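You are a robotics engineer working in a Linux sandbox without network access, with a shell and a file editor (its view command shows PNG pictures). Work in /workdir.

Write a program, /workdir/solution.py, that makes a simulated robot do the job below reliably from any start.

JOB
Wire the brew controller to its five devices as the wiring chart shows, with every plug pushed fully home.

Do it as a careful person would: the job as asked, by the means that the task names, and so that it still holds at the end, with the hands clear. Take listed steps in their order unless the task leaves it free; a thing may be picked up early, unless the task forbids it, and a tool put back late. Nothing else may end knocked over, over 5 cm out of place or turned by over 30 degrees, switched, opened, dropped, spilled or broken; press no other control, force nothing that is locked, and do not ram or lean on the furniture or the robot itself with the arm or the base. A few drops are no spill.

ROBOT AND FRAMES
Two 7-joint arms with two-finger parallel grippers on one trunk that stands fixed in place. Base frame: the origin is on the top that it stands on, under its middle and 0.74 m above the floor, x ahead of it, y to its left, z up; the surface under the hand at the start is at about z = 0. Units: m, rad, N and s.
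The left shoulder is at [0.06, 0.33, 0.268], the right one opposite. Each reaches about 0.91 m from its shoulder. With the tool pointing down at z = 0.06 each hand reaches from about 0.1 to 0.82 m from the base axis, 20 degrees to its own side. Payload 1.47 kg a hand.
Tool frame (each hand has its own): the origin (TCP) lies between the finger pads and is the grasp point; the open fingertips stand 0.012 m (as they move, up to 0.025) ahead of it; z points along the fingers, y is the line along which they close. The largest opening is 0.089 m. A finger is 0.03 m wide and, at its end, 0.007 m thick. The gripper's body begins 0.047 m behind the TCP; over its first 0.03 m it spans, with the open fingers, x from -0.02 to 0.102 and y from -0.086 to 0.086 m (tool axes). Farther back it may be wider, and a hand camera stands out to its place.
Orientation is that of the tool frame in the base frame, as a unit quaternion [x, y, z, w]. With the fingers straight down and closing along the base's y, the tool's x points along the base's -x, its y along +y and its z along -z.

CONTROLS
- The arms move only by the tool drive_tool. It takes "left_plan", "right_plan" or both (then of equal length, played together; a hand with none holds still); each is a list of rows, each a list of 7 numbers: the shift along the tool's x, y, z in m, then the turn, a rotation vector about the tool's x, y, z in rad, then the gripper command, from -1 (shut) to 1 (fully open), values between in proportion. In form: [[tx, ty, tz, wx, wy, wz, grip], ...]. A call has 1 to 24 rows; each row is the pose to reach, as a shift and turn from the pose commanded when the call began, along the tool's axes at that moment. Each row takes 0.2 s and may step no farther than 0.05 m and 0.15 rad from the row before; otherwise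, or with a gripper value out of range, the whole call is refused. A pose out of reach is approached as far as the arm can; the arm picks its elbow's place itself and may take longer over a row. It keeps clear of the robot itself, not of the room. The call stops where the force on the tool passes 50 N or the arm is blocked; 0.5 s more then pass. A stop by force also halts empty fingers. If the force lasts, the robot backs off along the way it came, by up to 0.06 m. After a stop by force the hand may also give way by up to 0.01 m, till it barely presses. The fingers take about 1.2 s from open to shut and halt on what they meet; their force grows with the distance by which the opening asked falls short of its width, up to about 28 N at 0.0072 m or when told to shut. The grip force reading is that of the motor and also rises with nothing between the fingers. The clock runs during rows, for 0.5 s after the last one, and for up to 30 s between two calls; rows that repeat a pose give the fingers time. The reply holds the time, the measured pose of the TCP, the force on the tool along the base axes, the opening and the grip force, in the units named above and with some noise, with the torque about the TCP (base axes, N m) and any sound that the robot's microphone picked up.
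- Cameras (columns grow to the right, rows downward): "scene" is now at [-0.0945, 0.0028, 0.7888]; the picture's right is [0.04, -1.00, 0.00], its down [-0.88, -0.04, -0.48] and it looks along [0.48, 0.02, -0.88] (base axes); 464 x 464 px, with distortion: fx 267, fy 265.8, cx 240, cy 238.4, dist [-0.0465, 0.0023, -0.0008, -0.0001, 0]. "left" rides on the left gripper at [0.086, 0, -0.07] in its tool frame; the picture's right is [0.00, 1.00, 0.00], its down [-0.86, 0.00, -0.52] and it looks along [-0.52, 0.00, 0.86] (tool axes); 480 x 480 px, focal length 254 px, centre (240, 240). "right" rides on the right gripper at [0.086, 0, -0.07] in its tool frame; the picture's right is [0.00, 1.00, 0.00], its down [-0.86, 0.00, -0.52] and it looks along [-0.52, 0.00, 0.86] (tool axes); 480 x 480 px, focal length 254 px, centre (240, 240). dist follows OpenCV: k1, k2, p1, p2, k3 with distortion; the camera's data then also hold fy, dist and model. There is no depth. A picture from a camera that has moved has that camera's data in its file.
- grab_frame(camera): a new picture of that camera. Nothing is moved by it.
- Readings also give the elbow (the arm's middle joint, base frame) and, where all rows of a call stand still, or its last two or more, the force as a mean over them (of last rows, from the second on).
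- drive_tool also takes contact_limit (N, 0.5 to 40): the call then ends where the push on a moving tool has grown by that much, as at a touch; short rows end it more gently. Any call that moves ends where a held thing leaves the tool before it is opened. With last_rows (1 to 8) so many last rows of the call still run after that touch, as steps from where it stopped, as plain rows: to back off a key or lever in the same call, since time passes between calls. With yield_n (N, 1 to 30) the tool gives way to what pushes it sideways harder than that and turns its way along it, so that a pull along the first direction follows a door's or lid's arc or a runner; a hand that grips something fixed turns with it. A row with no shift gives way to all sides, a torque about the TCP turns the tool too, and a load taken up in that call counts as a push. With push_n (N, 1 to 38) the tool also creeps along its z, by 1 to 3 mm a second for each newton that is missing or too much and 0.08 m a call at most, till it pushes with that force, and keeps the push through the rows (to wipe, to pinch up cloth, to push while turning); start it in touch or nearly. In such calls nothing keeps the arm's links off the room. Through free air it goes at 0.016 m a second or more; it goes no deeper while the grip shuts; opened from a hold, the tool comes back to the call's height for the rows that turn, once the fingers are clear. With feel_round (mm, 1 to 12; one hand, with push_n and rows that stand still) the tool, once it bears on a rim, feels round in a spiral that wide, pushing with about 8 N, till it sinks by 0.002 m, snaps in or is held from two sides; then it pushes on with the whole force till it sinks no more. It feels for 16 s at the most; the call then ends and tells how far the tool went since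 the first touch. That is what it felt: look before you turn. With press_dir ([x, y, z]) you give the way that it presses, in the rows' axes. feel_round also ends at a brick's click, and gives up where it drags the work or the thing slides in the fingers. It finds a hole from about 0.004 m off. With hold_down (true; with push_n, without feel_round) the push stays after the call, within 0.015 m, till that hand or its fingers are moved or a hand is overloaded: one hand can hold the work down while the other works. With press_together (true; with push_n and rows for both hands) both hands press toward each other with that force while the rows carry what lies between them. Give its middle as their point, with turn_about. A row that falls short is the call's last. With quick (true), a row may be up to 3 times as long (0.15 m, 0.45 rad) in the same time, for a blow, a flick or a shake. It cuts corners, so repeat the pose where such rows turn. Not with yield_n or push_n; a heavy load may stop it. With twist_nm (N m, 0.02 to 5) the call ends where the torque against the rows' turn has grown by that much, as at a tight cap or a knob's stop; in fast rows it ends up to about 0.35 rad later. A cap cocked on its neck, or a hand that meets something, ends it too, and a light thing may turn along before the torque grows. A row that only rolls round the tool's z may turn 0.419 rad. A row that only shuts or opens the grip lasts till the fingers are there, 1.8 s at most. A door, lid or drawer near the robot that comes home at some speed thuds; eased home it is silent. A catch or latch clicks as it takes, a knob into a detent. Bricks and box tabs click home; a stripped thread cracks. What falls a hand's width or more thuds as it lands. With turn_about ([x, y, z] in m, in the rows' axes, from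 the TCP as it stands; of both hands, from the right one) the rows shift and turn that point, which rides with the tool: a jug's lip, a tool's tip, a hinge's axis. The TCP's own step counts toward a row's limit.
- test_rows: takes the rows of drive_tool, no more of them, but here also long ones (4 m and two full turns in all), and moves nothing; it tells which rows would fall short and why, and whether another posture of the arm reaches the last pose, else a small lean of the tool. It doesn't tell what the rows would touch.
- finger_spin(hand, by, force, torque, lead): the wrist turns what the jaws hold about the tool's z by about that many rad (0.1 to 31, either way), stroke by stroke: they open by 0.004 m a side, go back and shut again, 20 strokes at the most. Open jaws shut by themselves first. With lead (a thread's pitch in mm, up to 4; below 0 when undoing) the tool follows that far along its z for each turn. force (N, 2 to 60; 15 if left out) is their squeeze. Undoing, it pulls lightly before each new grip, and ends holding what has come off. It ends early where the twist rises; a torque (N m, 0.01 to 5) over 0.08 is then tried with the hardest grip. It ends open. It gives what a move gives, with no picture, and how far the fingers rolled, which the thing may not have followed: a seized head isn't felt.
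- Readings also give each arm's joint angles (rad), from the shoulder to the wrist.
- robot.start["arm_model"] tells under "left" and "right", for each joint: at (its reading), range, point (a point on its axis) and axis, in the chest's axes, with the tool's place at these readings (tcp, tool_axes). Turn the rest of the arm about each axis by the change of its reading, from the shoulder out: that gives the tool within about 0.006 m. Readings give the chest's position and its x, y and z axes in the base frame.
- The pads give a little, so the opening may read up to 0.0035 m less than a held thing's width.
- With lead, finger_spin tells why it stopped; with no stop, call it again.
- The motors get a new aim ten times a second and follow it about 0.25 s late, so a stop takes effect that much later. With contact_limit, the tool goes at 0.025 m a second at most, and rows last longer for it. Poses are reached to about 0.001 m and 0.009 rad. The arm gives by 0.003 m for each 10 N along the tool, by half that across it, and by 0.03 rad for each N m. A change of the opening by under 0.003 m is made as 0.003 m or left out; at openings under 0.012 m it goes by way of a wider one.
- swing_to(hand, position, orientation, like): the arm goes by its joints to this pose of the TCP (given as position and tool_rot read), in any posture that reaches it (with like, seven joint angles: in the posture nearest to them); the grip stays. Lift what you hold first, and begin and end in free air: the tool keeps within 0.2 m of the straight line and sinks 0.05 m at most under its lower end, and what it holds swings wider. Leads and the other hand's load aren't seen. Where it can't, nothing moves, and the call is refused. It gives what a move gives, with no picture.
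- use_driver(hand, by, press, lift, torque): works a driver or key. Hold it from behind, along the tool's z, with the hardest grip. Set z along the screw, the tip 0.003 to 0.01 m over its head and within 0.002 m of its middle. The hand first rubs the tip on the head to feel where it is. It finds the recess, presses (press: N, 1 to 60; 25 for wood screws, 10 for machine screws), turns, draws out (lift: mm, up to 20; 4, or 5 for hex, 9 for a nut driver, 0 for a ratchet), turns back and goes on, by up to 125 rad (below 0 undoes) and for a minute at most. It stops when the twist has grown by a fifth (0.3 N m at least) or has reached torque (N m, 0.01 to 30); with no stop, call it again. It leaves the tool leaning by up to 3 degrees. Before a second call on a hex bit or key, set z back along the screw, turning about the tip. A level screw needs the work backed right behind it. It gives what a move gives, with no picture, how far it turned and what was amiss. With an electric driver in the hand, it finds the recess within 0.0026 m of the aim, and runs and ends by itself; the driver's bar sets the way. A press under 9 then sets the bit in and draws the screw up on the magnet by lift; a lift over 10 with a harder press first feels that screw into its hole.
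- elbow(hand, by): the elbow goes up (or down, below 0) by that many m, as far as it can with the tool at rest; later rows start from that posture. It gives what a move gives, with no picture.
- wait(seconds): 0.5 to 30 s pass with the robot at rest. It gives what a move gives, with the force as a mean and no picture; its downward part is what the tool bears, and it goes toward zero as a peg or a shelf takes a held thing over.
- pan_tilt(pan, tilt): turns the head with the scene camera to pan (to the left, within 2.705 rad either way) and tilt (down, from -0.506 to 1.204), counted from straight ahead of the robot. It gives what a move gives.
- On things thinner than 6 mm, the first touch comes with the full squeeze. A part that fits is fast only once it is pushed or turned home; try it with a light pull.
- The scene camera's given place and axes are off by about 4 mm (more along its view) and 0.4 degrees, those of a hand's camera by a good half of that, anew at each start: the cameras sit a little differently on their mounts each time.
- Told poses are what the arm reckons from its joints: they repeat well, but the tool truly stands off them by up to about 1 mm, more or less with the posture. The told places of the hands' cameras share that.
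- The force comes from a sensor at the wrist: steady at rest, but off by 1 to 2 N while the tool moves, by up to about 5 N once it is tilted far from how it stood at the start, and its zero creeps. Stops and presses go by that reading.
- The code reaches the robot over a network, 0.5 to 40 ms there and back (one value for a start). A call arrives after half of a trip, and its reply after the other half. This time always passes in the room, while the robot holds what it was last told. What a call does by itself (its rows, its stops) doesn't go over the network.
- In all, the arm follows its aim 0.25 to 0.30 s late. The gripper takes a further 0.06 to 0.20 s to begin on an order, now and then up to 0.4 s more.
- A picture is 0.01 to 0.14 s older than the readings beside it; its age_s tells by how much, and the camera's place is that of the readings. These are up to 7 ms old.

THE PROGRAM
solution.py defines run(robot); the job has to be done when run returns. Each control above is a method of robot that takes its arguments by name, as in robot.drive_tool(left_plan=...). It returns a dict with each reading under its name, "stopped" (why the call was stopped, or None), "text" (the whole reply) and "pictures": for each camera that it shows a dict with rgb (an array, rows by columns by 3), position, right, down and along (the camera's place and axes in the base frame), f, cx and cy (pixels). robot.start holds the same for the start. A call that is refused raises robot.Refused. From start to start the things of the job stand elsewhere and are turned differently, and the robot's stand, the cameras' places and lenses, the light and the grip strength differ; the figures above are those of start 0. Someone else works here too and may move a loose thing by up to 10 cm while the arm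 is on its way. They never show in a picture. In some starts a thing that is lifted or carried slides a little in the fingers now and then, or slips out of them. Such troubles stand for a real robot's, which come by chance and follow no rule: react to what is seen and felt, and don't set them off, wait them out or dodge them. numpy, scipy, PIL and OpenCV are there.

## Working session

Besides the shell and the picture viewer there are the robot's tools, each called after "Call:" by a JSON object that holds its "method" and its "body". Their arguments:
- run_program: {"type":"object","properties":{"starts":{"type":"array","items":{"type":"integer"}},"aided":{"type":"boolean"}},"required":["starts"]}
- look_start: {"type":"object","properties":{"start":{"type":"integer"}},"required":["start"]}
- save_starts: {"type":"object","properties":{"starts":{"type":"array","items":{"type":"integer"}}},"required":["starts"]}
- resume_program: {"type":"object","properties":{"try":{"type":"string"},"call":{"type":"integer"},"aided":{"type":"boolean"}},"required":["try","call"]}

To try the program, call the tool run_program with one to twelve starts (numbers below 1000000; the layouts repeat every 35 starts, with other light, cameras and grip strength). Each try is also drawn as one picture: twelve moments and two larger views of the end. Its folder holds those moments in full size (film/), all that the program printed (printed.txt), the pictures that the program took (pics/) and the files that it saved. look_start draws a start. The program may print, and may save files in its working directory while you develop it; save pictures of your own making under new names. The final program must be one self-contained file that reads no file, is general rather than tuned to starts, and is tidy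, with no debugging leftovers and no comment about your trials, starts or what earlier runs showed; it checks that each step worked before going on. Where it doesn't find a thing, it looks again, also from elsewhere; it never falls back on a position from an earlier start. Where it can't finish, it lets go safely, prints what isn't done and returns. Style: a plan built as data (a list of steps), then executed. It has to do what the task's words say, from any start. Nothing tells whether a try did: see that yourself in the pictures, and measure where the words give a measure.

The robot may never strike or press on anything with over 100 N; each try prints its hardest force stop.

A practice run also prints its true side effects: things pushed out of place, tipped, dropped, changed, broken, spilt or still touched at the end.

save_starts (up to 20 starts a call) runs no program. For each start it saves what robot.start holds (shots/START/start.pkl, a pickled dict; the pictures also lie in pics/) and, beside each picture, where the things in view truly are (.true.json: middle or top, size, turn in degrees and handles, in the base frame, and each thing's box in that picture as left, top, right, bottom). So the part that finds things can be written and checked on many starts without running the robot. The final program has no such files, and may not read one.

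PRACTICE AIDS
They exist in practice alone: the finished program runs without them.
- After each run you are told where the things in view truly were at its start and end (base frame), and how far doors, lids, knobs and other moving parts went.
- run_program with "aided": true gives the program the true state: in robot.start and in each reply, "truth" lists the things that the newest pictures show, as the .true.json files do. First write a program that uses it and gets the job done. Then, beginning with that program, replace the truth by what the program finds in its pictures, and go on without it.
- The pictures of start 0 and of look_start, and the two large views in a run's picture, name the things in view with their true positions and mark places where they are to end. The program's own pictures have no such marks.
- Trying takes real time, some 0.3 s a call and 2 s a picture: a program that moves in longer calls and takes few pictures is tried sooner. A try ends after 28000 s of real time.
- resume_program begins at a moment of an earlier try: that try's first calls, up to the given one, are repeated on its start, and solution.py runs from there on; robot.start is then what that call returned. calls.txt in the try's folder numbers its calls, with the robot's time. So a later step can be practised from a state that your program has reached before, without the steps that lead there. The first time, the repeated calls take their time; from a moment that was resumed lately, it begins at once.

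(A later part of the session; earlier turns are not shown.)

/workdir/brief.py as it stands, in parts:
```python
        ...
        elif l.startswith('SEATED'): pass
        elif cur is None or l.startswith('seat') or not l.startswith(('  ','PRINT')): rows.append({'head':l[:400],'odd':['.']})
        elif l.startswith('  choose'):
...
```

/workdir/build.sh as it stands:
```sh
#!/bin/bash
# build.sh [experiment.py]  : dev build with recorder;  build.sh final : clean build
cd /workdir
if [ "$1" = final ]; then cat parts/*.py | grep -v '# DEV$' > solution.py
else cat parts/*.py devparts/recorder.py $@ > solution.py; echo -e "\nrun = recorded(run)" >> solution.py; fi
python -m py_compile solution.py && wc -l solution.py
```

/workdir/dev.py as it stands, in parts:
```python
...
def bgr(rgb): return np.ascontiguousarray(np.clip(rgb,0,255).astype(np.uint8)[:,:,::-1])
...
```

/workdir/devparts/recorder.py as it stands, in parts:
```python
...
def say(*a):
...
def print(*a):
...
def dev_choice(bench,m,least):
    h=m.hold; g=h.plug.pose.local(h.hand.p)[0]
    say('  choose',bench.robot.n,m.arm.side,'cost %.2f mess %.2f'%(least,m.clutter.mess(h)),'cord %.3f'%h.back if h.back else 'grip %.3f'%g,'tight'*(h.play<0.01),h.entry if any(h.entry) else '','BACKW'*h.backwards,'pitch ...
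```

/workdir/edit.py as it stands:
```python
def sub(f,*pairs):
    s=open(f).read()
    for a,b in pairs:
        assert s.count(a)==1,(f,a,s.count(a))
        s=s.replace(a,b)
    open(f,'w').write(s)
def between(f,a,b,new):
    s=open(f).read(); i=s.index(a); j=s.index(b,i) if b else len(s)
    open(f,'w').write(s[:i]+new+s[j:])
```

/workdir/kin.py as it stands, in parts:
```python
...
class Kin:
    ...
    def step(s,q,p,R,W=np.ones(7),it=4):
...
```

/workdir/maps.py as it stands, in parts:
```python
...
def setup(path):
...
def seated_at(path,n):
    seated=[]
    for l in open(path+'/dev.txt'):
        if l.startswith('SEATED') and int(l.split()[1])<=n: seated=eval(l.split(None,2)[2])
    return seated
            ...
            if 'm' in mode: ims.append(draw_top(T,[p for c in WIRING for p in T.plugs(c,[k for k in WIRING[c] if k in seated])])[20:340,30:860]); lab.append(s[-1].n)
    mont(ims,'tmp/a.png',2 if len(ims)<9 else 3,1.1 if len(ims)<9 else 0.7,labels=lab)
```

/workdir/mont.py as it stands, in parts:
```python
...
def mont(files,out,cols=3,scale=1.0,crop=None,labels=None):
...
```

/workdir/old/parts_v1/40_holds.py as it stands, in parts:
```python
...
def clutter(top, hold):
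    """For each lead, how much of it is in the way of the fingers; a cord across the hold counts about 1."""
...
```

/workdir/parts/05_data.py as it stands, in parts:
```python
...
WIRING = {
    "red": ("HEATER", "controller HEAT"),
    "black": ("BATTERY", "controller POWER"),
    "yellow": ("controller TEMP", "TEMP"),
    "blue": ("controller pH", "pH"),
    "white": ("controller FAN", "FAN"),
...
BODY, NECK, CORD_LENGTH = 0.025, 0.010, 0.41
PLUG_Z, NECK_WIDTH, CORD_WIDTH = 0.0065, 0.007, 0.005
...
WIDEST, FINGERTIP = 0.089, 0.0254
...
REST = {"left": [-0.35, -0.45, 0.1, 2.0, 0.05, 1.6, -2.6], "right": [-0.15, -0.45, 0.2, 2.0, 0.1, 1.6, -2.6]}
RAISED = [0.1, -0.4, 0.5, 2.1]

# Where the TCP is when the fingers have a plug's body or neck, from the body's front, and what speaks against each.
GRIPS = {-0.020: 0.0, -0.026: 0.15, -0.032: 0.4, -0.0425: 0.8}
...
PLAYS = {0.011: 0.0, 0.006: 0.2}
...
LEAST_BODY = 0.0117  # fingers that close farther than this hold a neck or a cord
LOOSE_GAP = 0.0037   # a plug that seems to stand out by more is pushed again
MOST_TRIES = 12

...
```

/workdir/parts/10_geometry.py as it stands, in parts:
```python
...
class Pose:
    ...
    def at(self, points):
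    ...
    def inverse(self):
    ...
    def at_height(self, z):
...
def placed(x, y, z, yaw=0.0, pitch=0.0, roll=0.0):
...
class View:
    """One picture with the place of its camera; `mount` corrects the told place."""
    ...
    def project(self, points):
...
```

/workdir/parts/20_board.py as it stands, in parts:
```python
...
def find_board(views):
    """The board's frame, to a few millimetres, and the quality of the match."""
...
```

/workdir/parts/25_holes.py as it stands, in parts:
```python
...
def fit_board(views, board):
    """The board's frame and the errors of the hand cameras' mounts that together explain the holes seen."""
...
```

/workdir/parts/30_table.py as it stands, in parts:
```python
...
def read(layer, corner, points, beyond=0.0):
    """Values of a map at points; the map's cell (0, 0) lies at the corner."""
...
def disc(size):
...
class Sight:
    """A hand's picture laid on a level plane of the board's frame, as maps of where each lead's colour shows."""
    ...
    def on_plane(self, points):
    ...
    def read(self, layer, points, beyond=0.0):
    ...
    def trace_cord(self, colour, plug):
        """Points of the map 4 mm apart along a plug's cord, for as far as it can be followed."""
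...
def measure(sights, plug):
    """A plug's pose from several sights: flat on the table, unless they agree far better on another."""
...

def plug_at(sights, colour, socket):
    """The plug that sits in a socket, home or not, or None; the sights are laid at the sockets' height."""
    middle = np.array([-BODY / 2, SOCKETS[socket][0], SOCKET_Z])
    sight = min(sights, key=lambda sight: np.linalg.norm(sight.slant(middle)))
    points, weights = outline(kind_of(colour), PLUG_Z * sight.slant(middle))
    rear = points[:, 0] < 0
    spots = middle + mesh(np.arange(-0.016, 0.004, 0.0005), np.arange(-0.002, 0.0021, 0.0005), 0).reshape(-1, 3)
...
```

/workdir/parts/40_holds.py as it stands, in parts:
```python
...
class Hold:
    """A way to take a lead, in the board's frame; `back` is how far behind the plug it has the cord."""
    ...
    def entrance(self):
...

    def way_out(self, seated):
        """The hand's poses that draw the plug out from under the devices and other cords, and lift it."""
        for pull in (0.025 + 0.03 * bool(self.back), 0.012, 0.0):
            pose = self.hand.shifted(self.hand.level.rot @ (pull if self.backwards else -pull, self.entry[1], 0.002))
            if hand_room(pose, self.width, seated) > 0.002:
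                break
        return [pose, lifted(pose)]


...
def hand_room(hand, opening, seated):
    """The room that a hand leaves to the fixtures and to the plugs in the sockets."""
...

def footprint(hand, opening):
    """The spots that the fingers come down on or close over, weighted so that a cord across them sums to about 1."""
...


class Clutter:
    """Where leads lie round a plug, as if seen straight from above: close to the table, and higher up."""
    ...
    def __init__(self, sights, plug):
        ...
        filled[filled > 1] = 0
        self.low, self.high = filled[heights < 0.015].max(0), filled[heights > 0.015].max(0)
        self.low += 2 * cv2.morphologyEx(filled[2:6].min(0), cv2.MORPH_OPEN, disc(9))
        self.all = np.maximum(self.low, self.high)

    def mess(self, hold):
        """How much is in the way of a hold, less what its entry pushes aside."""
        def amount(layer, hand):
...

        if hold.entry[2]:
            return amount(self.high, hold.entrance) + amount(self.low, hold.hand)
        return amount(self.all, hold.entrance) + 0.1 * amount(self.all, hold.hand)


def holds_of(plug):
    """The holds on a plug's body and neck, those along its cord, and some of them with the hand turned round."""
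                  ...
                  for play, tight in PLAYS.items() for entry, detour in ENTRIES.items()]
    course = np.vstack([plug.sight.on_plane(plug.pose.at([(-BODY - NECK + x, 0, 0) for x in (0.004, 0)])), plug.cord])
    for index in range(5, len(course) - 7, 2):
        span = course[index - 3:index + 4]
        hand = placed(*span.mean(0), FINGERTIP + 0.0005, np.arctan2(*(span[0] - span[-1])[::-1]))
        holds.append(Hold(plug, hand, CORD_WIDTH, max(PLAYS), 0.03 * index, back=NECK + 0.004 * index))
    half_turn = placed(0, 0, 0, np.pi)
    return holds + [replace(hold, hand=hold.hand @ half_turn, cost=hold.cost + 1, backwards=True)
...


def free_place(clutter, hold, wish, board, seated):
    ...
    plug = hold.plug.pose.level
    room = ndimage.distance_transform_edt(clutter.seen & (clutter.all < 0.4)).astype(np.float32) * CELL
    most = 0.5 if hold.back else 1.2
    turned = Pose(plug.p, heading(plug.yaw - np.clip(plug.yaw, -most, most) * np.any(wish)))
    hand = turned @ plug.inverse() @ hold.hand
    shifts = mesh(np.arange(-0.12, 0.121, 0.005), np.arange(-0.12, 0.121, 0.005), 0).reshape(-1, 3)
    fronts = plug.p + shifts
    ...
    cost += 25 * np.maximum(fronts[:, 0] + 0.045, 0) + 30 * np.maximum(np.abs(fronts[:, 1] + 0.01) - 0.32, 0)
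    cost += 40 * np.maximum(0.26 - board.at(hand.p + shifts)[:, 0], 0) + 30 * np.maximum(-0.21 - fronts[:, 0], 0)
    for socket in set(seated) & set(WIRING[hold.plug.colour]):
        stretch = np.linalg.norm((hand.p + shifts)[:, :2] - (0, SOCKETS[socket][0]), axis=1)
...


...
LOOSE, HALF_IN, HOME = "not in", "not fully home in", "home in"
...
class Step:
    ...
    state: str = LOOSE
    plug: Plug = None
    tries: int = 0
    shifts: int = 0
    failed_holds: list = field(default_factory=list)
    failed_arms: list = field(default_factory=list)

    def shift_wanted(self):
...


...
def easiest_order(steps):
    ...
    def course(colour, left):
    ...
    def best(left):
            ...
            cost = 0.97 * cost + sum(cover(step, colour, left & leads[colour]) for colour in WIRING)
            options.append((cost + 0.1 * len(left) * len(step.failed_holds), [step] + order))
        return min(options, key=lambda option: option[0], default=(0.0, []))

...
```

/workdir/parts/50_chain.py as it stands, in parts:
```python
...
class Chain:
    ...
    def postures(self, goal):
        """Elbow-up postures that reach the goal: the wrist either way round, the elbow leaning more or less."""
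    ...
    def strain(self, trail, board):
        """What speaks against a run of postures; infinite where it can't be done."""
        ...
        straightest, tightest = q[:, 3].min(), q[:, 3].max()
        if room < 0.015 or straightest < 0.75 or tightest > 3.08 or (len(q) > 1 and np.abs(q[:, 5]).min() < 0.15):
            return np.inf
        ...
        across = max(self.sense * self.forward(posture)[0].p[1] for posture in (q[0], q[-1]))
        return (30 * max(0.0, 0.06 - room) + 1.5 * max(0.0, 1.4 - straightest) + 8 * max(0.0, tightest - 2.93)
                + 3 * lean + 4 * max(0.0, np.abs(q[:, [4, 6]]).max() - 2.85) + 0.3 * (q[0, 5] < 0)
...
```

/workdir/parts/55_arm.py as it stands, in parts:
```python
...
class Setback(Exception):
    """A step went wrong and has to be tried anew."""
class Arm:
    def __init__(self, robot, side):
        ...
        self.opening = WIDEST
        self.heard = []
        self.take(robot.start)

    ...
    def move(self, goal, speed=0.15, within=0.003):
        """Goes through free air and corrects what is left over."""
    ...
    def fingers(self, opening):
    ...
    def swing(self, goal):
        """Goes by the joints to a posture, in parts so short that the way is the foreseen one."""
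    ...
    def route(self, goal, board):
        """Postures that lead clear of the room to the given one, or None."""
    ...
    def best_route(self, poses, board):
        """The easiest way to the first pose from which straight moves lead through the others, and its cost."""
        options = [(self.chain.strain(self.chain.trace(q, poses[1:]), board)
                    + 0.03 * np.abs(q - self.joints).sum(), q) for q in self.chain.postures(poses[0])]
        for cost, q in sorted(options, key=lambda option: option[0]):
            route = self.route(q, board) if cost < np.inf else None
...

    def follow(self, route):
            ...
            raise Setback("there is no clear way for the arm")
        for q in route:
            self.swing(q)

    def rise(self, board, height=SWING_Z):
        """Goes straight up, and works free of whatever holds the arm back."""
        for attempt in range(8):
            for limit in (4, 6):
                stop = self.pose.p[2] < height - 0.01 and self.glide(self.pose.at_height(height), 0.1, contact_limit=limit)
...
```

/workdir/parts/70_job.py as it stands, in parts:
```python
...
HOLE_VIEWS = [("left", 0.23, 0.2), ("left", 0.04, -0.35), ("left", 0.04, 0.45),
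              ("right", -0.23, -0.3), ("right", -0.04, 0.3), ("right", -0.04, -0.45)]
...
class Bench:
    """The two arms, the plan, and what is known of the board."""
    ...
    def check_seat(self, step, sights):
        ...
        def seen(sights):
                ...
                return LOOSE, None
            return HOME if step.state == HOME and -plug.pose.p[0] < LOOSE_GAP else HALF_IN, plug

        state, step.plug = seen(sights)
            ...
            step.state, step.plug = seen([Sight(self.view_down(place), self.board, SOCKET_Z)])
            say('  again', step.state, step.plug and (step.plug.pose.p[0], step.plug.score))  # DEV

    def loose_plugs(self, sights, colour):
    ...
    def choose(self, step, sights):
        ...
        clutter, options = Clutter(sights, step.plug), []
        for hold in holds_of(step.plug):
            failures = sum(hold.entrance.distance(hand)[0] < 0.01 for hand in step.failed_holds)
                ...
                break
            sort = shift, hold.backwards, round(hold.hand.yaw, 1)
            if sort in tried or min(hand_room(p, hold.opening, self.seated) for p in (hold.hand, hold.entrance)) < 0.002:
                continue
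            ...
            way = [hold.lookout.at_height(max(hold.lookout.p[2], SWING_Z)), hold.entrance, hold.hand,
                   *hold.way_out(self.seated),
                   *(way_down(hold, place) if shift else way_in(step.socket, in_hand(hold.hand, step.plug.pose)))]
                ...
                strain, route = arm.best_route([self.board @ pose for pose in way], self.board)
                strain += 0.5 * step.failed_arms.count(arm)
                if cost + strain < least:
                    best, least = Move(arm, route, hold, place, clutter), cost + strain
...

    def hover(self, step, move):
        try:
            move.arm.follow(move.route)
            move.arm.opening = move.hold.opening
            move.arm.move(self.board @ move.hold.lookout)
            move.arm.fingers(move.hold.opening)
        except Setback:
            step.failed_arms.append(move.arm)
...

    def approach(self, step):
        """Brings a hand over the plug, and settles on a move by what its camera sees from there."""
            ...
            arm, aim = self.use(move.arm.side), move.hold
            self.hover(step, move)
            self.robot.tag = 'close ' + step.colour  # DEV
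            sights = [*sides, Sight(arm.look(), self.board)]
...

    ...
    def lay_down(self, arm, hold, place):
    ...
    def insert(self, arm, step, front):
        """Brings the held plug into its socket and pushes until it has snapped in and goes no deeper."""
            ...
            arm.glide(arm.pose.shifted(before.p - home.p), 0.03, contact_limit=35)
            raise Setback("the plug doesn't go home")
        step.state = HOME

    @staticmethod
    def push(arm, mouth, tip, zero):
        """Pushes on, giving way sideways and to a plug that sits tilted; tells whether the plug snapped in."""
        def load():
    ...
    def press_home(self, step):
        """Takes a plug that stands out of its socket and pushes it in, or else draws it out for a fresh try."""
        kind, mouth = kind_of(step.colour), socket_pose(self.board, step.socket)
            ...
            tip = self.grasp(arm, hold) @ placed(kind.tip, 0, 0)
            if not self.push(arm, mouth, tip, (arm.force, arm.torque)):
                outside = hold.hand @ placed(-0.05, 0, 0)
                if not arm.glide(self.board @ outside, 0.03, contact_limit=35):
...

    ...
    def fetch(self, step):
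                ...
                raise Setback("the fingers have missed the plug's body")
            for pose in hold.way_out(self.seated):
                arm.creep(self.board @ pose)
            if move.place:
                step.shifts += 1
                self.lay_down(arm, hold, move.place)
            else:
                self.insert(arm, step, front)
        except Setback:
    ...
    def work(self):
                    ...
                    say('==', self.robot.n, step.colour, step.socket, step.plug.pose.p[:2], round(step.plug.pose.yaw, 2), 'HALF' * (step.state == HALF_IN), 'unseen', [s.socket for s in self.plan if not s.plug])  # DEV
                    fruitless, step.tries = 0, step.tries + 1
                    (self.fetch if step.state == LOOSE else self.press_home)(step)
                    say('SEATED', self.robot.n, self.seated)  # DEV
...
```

```bash
cd /workdir && python - <<'E'
from edit import *
sub('parts/50_chain.py',("tightest > 3.08","tightest > 3.115"),("8 * max(0.0, tightest - 2.93)","6 * max(0.0, tightest - 3.0)"))
sub('parts/05_data.py',("RAISED = [0.1, -0.4, 0.5, 2.1]\n","""RAISED = [0.1, -0.4, 0.5, 2.1]
SHOULDER, FOLDED = (0.06, 0.33), 0.228  # an arm is folded right up when its hand is this near its shoulder
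"""))
sub('parts/55_arm.py',
("        self.heard = []\n","        self.heard, self.balked = [], []\n"),
("""        options = [(self.chain.strain(self.chain.trace(q, poses[1:]), board)
                    + 0.03 * np.abs(q - self.joints).sum(), q) for q in self.chain.postures(poses[0])]
""","""        options = [(self.chain.strain(self.chain.trace(q, poses[1:]), board) + 0.03 * np.abs(q - self.joints).sum()
                    + 2 * sum(np.abs(q - balked).max() < 0.8 for balked in self.balked), q)
                   for q in self.chain.postures(poses[0])]
"""),
("""        for q in route:
            self.swing(q)
""","""        try:
            for q in route:
                self.swing(q)
        except Setback:
            self.balked.append(route[-1])
            raise
"""))
sub('parts/30_table.py',
("def plug_at(",'''def cord_course(sights, plug):
    """Points 4 mm apart along a plug's cord, each at the height at which the other sights show the cord too."""
    heights, options = np.arange(0.0025, 0.07, 0.002), [(0.0, np.zeros((0, 3)))]
    climb = 0.04 * ((heights[:, None] - heights) / 0.002) ** 2
    layers = [cv2.GaussianBlur(sight.shares[plug.colour], (0, 0), 1.2) for sight in sights]
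    for sight in sights:
        trace = sight.trace_cord(plug.colour, plug.pose)
        if not len(trace):
            continue
        flat = np.c_[trace, np.full(len(trace), sight.z)][:, None]
        points = flat + (sight.eye - flat) * ((heights - sight.z) / (sight.eye[2] - sight.z))[:, None]
        merits = sum(other.read(layer, points) for other, layer in zip(sights, layers)) - 2 * heights
        total, earlier = -50 * np.abs(heights - plug.pose.at((-BODY - NECK, 0, 0))[2]), []
        for merit in merits:
            earlier.append((total - climb).argmax(1))
            total = (total - climb).max(1) + merit
        levels = [total.argmax()]
        for choice in earlier[:0:-1]:
            levels.insert(0, choice[levels[0]])
        options.append((total.max() - len(trace), points[np.arange(len(trace)), levels]))
    return max(options, key=lambda option: option[0])[1]


def plug_at('''))
f='parts/40_holds.py'
sub(f,
("    def way_out(self, seated):","    def way_out(self, board, seated):"),
("            if hand_room(pose, self.width, seated) > 0.002:\n","            if hand_room(pose, self.width, seated) > 0.002 and fold_room(board.at(pose.p)) > 0:\n"),
("def footprint(",'''def fold_room(points):
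    """How much nearer to a shoulder a hand at these points of the base frame may come."""
    return np.linalg.norm(np.abs(points[..., :2]) - SHOULDER, axis=-1) - FOLDED


def footprint('''),
("""        self.low, self.high = filled[heights < 0.015].max(0), filled[heights > 0.015].max(0)
        self.low += 2 * cv2.morphologyEx(filled[2:6].min(0), cv2.MORPH_OPEN, disc(9))
        self.all = np.maximum(self.low, self.high)
""","""        filled[:6] += 2 * cv2.morphologyEx(filled[2:6].min(0), cv2.MORPH_OPEN, disc(9))
        self.low, self.from_level = filled[:7].max(0), np.maximum.accumulate(filled[::-1])[::-1]

    def above(self, height):
        return self.from_level[np.clip(int(height / 0.002) - 1, 0, len(self.from_level) - 1)]
"""),
("""        if hold.entry[2]:
            return amount(self.high, hold.entrance) + amount(self.low, hold.hand)
        return amount(self.all, hold.entrance) + 0.1 * amount(self.all, hold.hand)
""","""        if hold.entry[2]:
            return amount(self.above(0.017), hold.entrance) + amount(self.low, hold.hand)
        layer = self.above(hold.hand.p[2] - FINGERTIP - 0.004)
        return amount(layer, hold.entrance) + 0.1 * amount(layer, hold.hand)
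"""),
("def holds_of(plug):","def holds_of(plug, course):"),
("""    course = np.vstack([plug.sight.on_plane(plug.pose.at([(-BODY - NECK + x, 0, 0) for x in (0.004, 0)])), plug.cord])
""","""    course = np.vstack([plug.pose.at([(-BODY - NECK + x, 0, 0) for x in (0.004, 0)]), course])
"""),
("""        span = course[index - 3:index + 4]
        hand = placed(*span.mean(0), FINGERTIP + 0.0005, np.arctan2(*(span[0] - span[-1])[::-1]))
        holds.append(Hold(plug, hand, CORD_WIDTH, max(PLAYS), 0.03 * index, back=NECK + 0.004 * index))
""","""        (x, y, z), way = course[index - 3:index + 4].mean(0), course[index - 3] - course[index + 3]
        hand = placed(x, y, FINGERTIP + max(0.0005, z - 0.011), np.arctan2(way[1], way[0]))
        holds.append(Hold(plug, hand, CORD_WIDTH, max(PLAYS), 0.03 * index + 20 * abs(way[2]), back=NECK + 0.004 * index))
"""),
("clutter.seen & (clutter.all < 0.4)","clutter.seen & (clutter.above(0) < 0.4)"),
("""    hand = turned @ plug.inverse() @ hold.hand
""","""    hand = turned @ plug.inverse() @ (hold.hand.at_height(FINGERTIP + 0.0005) if hold.back else hold.hand)
"""),
("""    cost += 40 * np.maximum(0.26 - board.at(hand.p + shifts)[:, 0], 0) + 30 * np.maximum(-0.21 - fronts[:, 0], 0)
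""","""    cost += 60 * np.maximum(0.02 - fold_room(board.at(hand.p + shifts)), 0) + 30 * np.maximum(-0.2 - fronts[:, 0], 0)
    cost += 40 * np.maximum(0.22 - board.at(hand.p + shifts)[:, 0], 0)
"""),
("""    failed_holds: list = field(default_factory=list)
    failed_arms: list = field(default_factory=list)
""","""    urgency: int = 0
    failed_holds: list = field(default_factory=list)
"""),
("""            options.append((cost + 0.1 * len(left) * len(step.failed_holds), [step] + order))
""","""            cost += 0.12 * sum(len(left & lead) == 1 for lead in leads.values() if step not in lead)
            options.append((cost - 0.1 * len(left) * step.urgency, [step] + order))
"""))
f='parts/70_job.py'
sub(f,
("        for hold in holds_of(step.plug):","        for hold in holds_of(step.plug, cord_course(sights, step.plug)):"),
("            sort = shift, hold.backwards, round(hold.hand.yaw, 1)\n","""            folded = fold_room(self.board.at([hold.hand.p, hold.entrance.p])).min() < 0
            sort = shift, hold.backwards, round(hold.hand.yaw, 1), folded
"""),
("*hold.way_out(self.seated),","*hold.way_out(self.board, self.seated),"),
("for pose in hold.way_out(self.seated):","for pose in hold.way_out(self.board, self.seated):"),
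("                strain += 0.5 * step.failed_arms.count(arm)\n",""),
("""            self.hover(step, move)
""","""            arm.follow(move.route)
            arm.opening = aim.opening
            arm.move(self.board @ aim.lookout)
            arm.fingers(aim.opening)
"""),
("""                step.shifts += 1
                self.lay_down(arm, hold, move.place)
""","""                self.lay_down(arm, hold, move.place)
                step.shifts, step.urgency = step.shifts + 1, 3 - step.shifts
"""),
("""                    fruitless, step.tries = 0, step.tries + 1
""","""                    fruitless, step.tries, step.urgency = 0, step.tries + 1, min(step.urgency, 0) - 1
"""))
between(f,"    def hover(","    def approach(","")
sub('devparts/recorder.py',("'cord %.3f'%h.back if h.back","'cord %.3f z %.3f'%(h.back,h.hand.p[2]-FINGERTIP) if h.back"))
E
./build.sh && cat > t45.py <<'E'
from maps import *
# cord course on logged side/close pictures: t45.py run lo hi ...
ims=[];lab=[]
path=sys.argv[1]; L,V,b=setup(path)
for n in map(int,sys.argv[2:]):
    k=next(i for i,v in enumerate(V) if v.n>n and v.tag.startswith('side')); colour=V[k].tag.split()[1]
    vs=[v for v in V[k:k+3] if v.tag.startswith(('side','close'))]
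    line=next(l for l in open(path+'/dev.txt') if l.startswith('== %d '%n)); at=np.array(eval(line[line.index('['):line.index(']')+1]))
    seated=seated_at(path,n)
    for m in (2,3):
        S=[Sight(v,b) for v in vs[:m]]
        plug=min(loose_plugs(S[:2],colour,[s for s in WIRING[colour] if s in seated]),key=lambda p:np.linalg.norm(p.pose.p[:2]-at)); plug=measure(S,plug)
        t=time.time(); C=cord_course(S,plug); print(n,m,colour,plug.fit,len(C),round(time.time()-t,2),np.round(C[:,2]*1000).astype(int).tolist())
        cl=Clutter(S,plug)
        H=[(h.cost+5*cl.mess(h),h) for h in holds_of(plug,C) if h.back and not h.backwards and hand_room(h.hand,h.opening,seated)>0.002]
        print('   ',[(round(h.back,3),round(float(c),1)) for c,h in H])
    for v in vs:
        im=cv2.resize(bgr(v.rgb),None,fx=2,fy=2)
        for p in v.project(b.at(C)): cv2.circle(im,tuple(np.round(p*2+0.5).astype(int).tolist()),1,(255,0,255),-1)
        ims.append(im[::-1,::-1][300:,120:840].copy()); lab.append(v.n)
mont(ims,'tmp/a.png',3,0.7,None,lab)
E
python t45.py runs/020_start0 514 781 954 1013
```

```text
1521 solution.py
514 2 blue [-0.0189  0.0366  0.0065  1.0822  0.    ] 38 0.0 [7, 7, 7, 7, 7, 9, 11, 13, 15, 17, 19, 21, 23, 23, 23, 25, 25, 27, 27, 29, 29, 29, 31, 31, 31, 33, 33, 33, 33, 33, 33, 33, 33, 31, 31, 31, 31, 31]
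    [(0.07, 0.6), (0.078, 0.6), (0.086, 0.7), (0.094, 1.2), (0.102, 3.3), (0.11, 6.0), (0.118, 8.1), (0.126, 10.3), (0.134, 10.0)]
514 3 blue [-0.0187  0.0363  0.0065  1.0822  0.    ] 38 0.01 [9, 11, 13, 13, 15, 17, 19, 19, 19, 19, 21, 21, 23, 23, 25, 25, 27, 29, 29, 29, 31, 31, 31, 31, 31, 31, 31, 31, 31, 31, 31, 31, 31, 29, 29, 29, 29, 27]
    [(0.07, 0.6), (0.078, 0.6), (0.086, 0.8), (0.094, 2.3), (0.102, 2.8), (0.11, 3.9), (0.118, 4.5), (0.126, 3.8), (0.134, 2.7)]
781 2 black [-0.0135  0.1337  0.0065  0.6604  0.    ] 38 0.0 [7, 7, 7, 7, 5, 5, 5, 5, 5, 5, 5, 5, 5, 7, 7, 7, 7, 9, 9, 9, 9, 9, 9, 11, 11, 13, 13, 11, 11, 11, 11, 11, 11, 11, 11, 9, 9, 9]
    [(0.062, 1.0), (0.07, 2.3), (0.078, 4.2), (0.086, 5.8), (0.094, 7.5), (0.102, 8.3), (0.11, 8.0), (0.118, 7.9), (0.126, 7.6), (0.134, 6.9)]
781 3 black [-0.014   0.1337  0.0065  0.6504  0.    ] 38 0.01 [7, 7, 7, 7, 7, 7, 7, 7, 7, 7, 7, 7, 7, 7, 7, 7, 7, 9, 9, 11, 11, 11, 11, 11, 11, 13, 13, 13, 13, 13, 11, 11, 11, 11, 9, 9, 9, 9]
    [(0.062, 0.9), (0.07, 2.1), (0.078, 3.8), (0.086, 5.5), (0.094, 7.0), (0.102, 8.0), (0.11, 8.1), (0.118, 8.0), (0.126, 7.7), (0.134, 6.7)]
954 2 blue [-0.0117  0.0552  0.0065  1.0222  0.    ] 38 0.0 [7, 9, 11, 13, 15, 17, 19, 21, 23, 25, 27, 29, 31, 33, 35, 37, 39, 41, 43, 45, 47, 47, 45, 45, 45, 45, 43, 43, 41, 41, 41, 39, 39, 39, 37, 37, 37, 35]
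    [(0.086, 1.9), (0.094, 0.8), (0.102, 0.7), (0.11, 0.8), (0.118, 0.9), (0.126, 1.2), (0.134, 2.4)]
954 3 blue [-0.0134  0.0548  0.0249  0.9522 -0.914 ] 38 0.0 [29, 25, 25, 25, 25, 27, 29, 31, 33, 35, 37, 39, 41, 41, 41, 41, 43, 45, 45, 45, 45, 45, 45, 45, 45, 45, 45, 45, 45, 45, 43, 43, 43, 41, 41, 39, 39, 39]
    [(0.102, 1.7), (0.11, 0.8), (0.118, 0.8), (0.126, 0.9), (0.134, 1.0)]
1013 2 blue [-0.0105  0.0551  0.0065  1.1572  0.    ] 38 0.0 [7, 7, 7, 7, 9, 11, 13, 15, 17, 19, 21, 23, 25, 27, 29, 31, 33, 35, 37, 39, 41, 43, 45, 47, 47, 47, 45, 45, 43, 43, 41, 41, 41, 39, 39, 37, 37, 37]
    [(0.086, 1.4), (0.094, 0.9), (0.102, 0.9), (0.11, 0.8), (0.118, 1.0), (0.126, 1.8), (0.134, 3.6)]
1013 3 blue [-0.0149  0.052   0.0307  0.9672 -1.044 ] 38 0.01 [51, 49, 45, 41, 41, 41, 41, 41, 41, 41, 43, 45, 47, 47, 47, 47, 47, 47, 47, 47, 47, 47, 47, 47, 47, 47, 47, 47, 47, 47, 45, 45, 43, 43, 41, 41, 41, 39]
    [(0.102, 1.4), (0.11, 0.8), (0.118, 0.8), (0.126, 0.9), (0.134, 1.0)]
```

View /workdir/tmp/a.png

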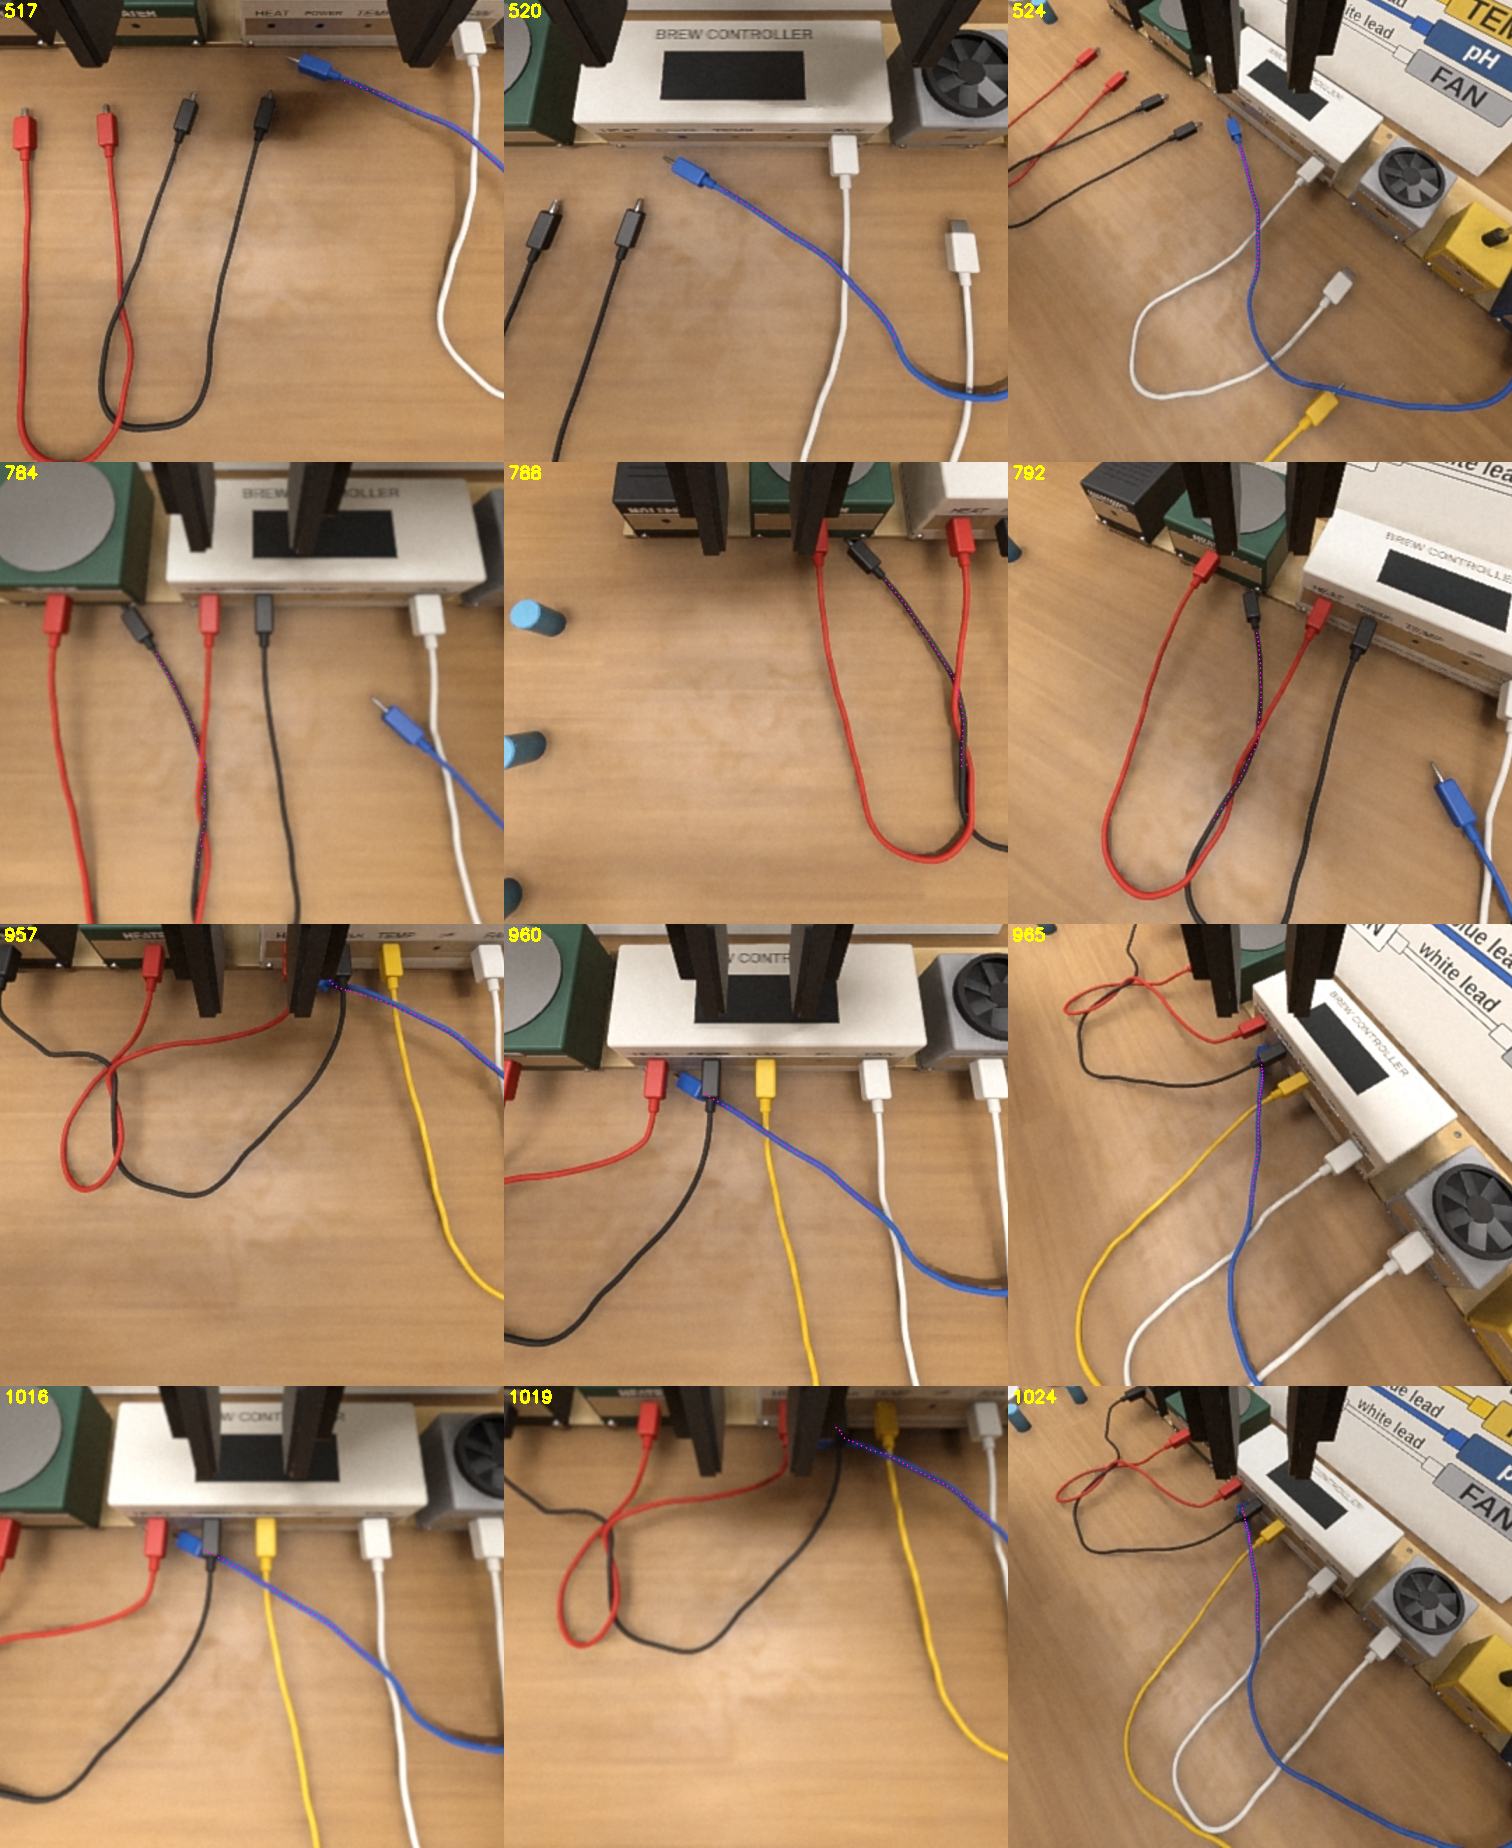

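```bash
cd /workdir && cat > mkresume.sh <<'E'
#!/bin/bash
# mkresume.sh TRY : dev build that can be resumed in that try
cat > devparts/_resume.py <<F

_run0 = run
_Step0 = Step
def run(robot):
    first = pickle.load(open('/workdir/runs/$1/log.pkl', 'rb'))[0][3]
    for p in first['pictures'].values(): p['rgb'] = cv2.imdecode(p['rgb'], 1)
    robot.start = {**first, **robot.start, 'pictures': first['pictures']}
    seated = []
    for l in open('/workdir/runs/$1/dev.txt'):
        if l.startswith('SEATED') and int(l.split()[1]) <= $2: seated = eval(l.split(None, 2)[2])
    global Step
    Step = lambda c, s: _Step0(c, s, HOME if s in seated else LOOSE)
    global HOLE_VIEWS
    _fs = Bench.find_sockets
    def fs(self):
        L = pickle.load(open('/workdir/runs/$1/log.pkl', 'rb'))
        V = []
        for n, name, kw, r, tag in L:
            if name == 'grab_frame' and tag == 'holes':
                p = r['pictures'][kw['camera']]; p['rgb'] = cv2.imdecode(p['rgb'], 1); V.append(View(p, kw['camera']))
        self.board, mounts, _ = fit_board(V, find_board([View(p) for p in first['pictures'].values()])[0])
        for s, a in self.arms.items(): a.mount = mounts[s]; a.opening = a.gap
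    Bench.find_sockets = fs
    _run0(robot)
F
./build.sh devparts/_resume.py $3
E
chmod +x mkresume.sh; ./mkresume.sh 020_start0 946; sed -n '944,948p' runs/020_start0/calls.txt | cut -c1-150; grep SEATED runs/020_start0/dev.txt | tail -1
```

```text
1545 solution.py
944 1568.6 s swing_to
945 1569.4 s drive_tool
946 1569.4 s grab_frame
947 1570.8 s swing_to
948 1571.6 s drive_tool
SEATED 943 ['HEATER', 'controller HEAT', 'BATTERY', 'controller POWER', 'controller TEMP', 'pH', 'controller FAN', 'FAN']
```

Call:
{"method": "resume_program", "body": {"try": "020_start0", "call": 946, "aided": true}}

```text
start 0: the program ran to its end; ended at 2050 s after 293 calls; force stops 1, the hardest at 53 N; side effects: none; picture: runs/022_start0/film.png
truly, at the start (base frame, m): red lead middle [0.263, 0.216, 0.003]; red plug middle [0.388, 0.271, 0.007], turned -79.0 degrees; red plug middle [0.391, 0.205, 0.007], turned -80.0 degrees; black lead middle [0.279, 0.141, 0.004]; black plug middle [0.403, 0.142, 0.007], turned -105.0 degrees; black plug middle [0.404, 0.079, 0.007], turned -105.0 degrees; blue lead middle [0.296, 0.038, 0.003]; blue plug middle [0.431, 0.027, 0.007], turned -109.0 degrees; blue plug middle [0.409, -0.037, 0.007], turned -109.0 degrees; white lead middle [0.261, -0.125, 0.003]; white plug middle [0.391, -0.095, 0.007], turned -92.0 degrees; white plug middle [0.388, -0.163, 0.007], turned -92.0 degrees; yellow lead middle [0.175, -0.219, 0.003]; yellow plug middle [0.309, -0.208, 0.007], turned -100.0 degrees; yellow plug middle [0.298, -0.275, 0.007], turned -100.0 degrees; airlock bell middle [0.395, 0.385, 0.019], turned -90.0 degrees
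truly, at the end (base frame, m): red lead middle [0.364, 0.184, 0.024]; red plug middle [0.451, 0.179, 0.042], turned -92.0 degrees; red plug middle [0.452, 0.074, 0.042], turned -91.0 degrees; black lead middle [0.352, 0.155, 0.022]; black plug middle [0.451, 0.29, 0.041], turned -90.0 degrees; black plug middle [0.452, 0.037, 0.042], turned -91.0 degrees; blue lead middle [0.342, -0.166, 0.022]; blue plug middle [0.454, -0.037, 0.042], turned -90.0 degrees; blue plug middle [0.454, -0.302, 0.042], turned -90.0 degrees; white lead middle [0.327, -0.118, 0.016]; white plug middle [0.451, -0.074, 0.041], turned -89.0 degrees; white plug middle [0.451, -0.152, 0.042], turned -90.0 degrees; yellow lead middle [0.339, -0.118, 0.02]; yellow plug middle [0.454, 0.0, 0.042], turned -90.0 degrees; yellow plug middle [0.454, -0.232, 0.042], turned -90.0 degrees; airlock bell middle [0.395, 0.385, 0.019], turned -90.0 degrees
Trying anew: the plug doesn't go home.
All ten plugs are home.
```

```bash
cd /workdir && cut -c1-200 runs/022_start0/dev.txt; python - <<'E'
import pickle,numpy as np
L=pickle.load(open(f'/workdir/runs/022_start0/log.pkl','rb'))
for i,(n,name,kw,r,tag) in enumerate(L):
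    if r.get('stopped') and 'limit' in r['stopped']:
        for n,name,kw,r,tag in L[i-12:i+8]:
            if name=='drive_tool':
                s='left' if 'left_plan' in kw else 'right'
                print(n,tag,r[s+'_position'],r[s+'_ft_force'],r[s+'_torque'],np.round(kw[s+'_plan'][-1],4).tolist(),{k:v for k,v in kw.items() if 'plan' not in k},(r['stopped'] or '')[:80])
E
```

```text
  doubt 13 controller HEAT home in -> not fully home in ((-0.00449999999999999), (0.8358912161238493))
  again not fully home in ((-0.00399999999999999), (0.8019789216591487))
  doubt 16 BATTERY home in -> not in None
  again not in None
== 21 red controller HEAT [-0.004, 0.0735] -0.0 HALF unseen []
  gap 0.0133 [-0.0002, -0.0006, -0.0005]
   pushed [11.8, 0.4, -0.6] [0.5, 0.2, 0.0] [-18.4, 0.0, 2.3] ['heard: snap']
SEATED 41 ['HEATER', 'controller HEAT', 'controller POWER', 'controller TEMP', 'pH', 'controller FAN', 'FAN']
== 52 yellow TEMP [-0.1584, -0.284] -1.04  unseen []
  choose 66 right cost 0.77 mess 0.00 grip -0.020     to None
  seen yellow 0.84 tilt 90 err [1.4, -0.8, -0.6] 0
  choose 70 right cost 0.70 mess 0.00 grip -0.020     to None
  gap 0.0133 [-0.0004, -0.0002, -0.0001]
   touch [3.9, 0.6, 0.6] [-0.1, 0.0, 0.3] [0.1, 0.1, -0.1] 
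   felt [14.5, 0.5, 0.6] [0.3, 0.7, 0.1] [-0.1, -0.1, 0.3] ['heard: snap']
   pushed [15.9, 0.5, 0.6] [-0.2, 0.1, 0.3] [-19.8, 0.8, 7.1] ['heard: snap']
SEATED 97 ['HEATER', 'controller HEAT', 'controller POWER', 'controller TEMP', 'TEMP', 'pH', 'controller FAN', 'FAN']
== 108 blue controller pH [-0.0049, 0.0649] 1.11  unseen []
  choose 114 left cost 2.97 mess 0.00 cord 0.102 z 0.033     to [-0.149, -0.085]
  seen blue 0.8 tilt 57 err [-13.5, 1.8, 4.8] -8
  choose 118 left cost 3.01 mess 0.01 cord 0.118 z 0.034    pitch -1.03 to [-0.134, -0.088]
  gap 0.0028 [-0.0007, -0.0001, -0.0003]
SEATED 128 ['HEATER', 'controller HEAT', 'controller POWER', 'controller TEMP', 'TEMP', 'pH', 'controller FAN', 'FAN']
== 139 blue controller pH [-0.0821, 0.0206] 1.23  unseen []
  choose 145 left cost 1.94 mess 0.21 grip -0.030  (0.0, 0.022, 0.013)  pitch -0.29 to None
  seen blue 0.83 tilt 69 err [-1.3, -0.7, -0.2] 1
  choose 151 left cost 1.36 mess 0.11 grip -0.030  (0.0, 0.022, 0.013)  pitch -0.33 to None
  gap 0.0133 [0.0003, -0.0001, 0.0004]
   touch [-1.4, -0.7, 0.4] [0.0, 0.0, -0.1] [-0.6, -0.3, 0.0] 
   felt [1.9, 0.8, -3.3] [1.5, 1.2, -0.7] [-0.8, -0.4, 0.1] 
PRINT Trying anew: the plug doesn't go home.
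== 187 black BATTERY [-0.0318, 0.1613] 0.21  unseen []
  choose 195 left cost 0.87 mess 0.00 grip -0.032     to None
  seen black 0.79 tilt 82 err [-0.4, -0.6, -1.6] 1
  choose 199 left cost 0.81 mess 0.00 grip -0.032     to None
  gap 0.0133 [-0.0001, -0.0002, -0.0003]
   touch [1.9, -0.1, -0.7] [-0.1, 0.2, 0.1] [1.6, 0.3, -1.3] 
   felt [10.7, -0.0, -0.8] [1.4, 1.3, 0.6] [-1.3, 0.9, -1.4] ['heard: snap']
   pushed [11.9, -0.0, -1.2] [0.1, 0.4, -0.2] [-20.5, 1.0, 5.0] ['heard: snap']
SEATED 227 ['HEATER', 'controller HEAT', 'BATTERY', 'controller POWER', 'controller TEMP', 'TEMP', 'pH', 'controller FAN', 'FAN']
== 238 blue controller pH [-0.096, -0.0101] 1.14  unseen []
  choose 244 left cost 1.80 mess 0.24 grip -0.029 tight   pitch -0.17 to None
  seen blue 0.85 tilt 77 err [-0.4, 0.4, -0.1] -1
  choose 250 left cost 1.61 mess 0.23 grip -0.029 tight   pitch -0.23 to None
  gap 0.0133 [0.0005, 0.0001, 0.0011]
   touch [1.6, 0.1, -0.9] [-0.1, -0.1, 0.0] [0.3, -0.1, -0.3] 
   felt [7.3, 0.7, -0.3] [2.0, 2.1, -0.1] [-0.8, 0.2, 0.3] 
   pushed [13.0, 0.2, -0.3] [0.1, 2.6, -0.2] [-18.3, 0.8, 2.1] ['heard: snap']
SEATED 281 ['HEATER', 'controller HEAT', 'BATTERY', 'controller POWER', 'controller TEMP', 'TEMP', 'controller pH', 'pH', 'controller FAN', 'FAN']
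seat 292 ('HEATER', -0.0005, 0.85) ('controller HEAT', 0.0005, 0.83) ('BATTERY', 0.0005, 0.68) ('controller POWER', -0.0015, 0.63) ('controller TEMP', -0.0015, 0.69) ('TEMP', 0.0005, 0.78) ('controlle
PRINT All ten plugs are home.
```

```bash
cd /workdir && python - <<'E'
from edit import *
f='parts/70_job.py'
sub(f,
("""            return HOME if step.state == HOME and -plug.pose.p[0] < LOOSE_GAP else HALF_IN, plug
""","""            return HOME if step.state == HOME and -plug.pose.p[0] < step.leeway else HALF_IN, plug
"""),
("""            say('  again', step.state""","""            step.clicked &= step.state != LOOSE
            say('  again', step.state"""),
("""            raise Setback("the plug doesn't go home")
        step.state = HOME

""","""            raise Setback("the plug doesn't go home")
        step.state, step.clicked = HOME, True

"""),
("""            if not self.push(arm, mouth, tip, (arm.force, arm.torque)):
                outside""","""            snapped = self.push(arm, mouth, tip, (arm.force, arm.torque))
            if not snapped and not step.clicked:
                outside"""),
("""                raise Setback("the plug doesn't go home")
            step.state = HOME
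""","""                raise Setback("the plug doesn't go home")
            step.state, step.clicked = HOME, True
            if not snapped:
                step.leeway += 0.0015
"""),
('''"""Takes a plug that stands out of its socket and pushes it in, or else draws it out for a fresh try."""''',
 '''"""Pushes a plug that stands out of its socket. If it won't go, it was home or has to come out again."""'''))
sub('parts/40_holds.py',("    plug: Plug = None\n    tries","    clicked: bool = False\n    leeway: float = 0.0027  # a plug that seems to stand out by more is pushed again\n    plug: Plug = None\n    tries"))
sub('parts/05_data.py',("LOOSE_GAP = 0.0037   # a plug that seems to stand out by more is pushed again\n",""))
sub('brief.py',("        elif cur is None or l.startswith('seat')","        elif l.startswith('seat') or 'All ten' in l: pass\n        elif cur is None or l.startswith('seat')"))
E
./build.sh
```

```text
1526 solution.py
```

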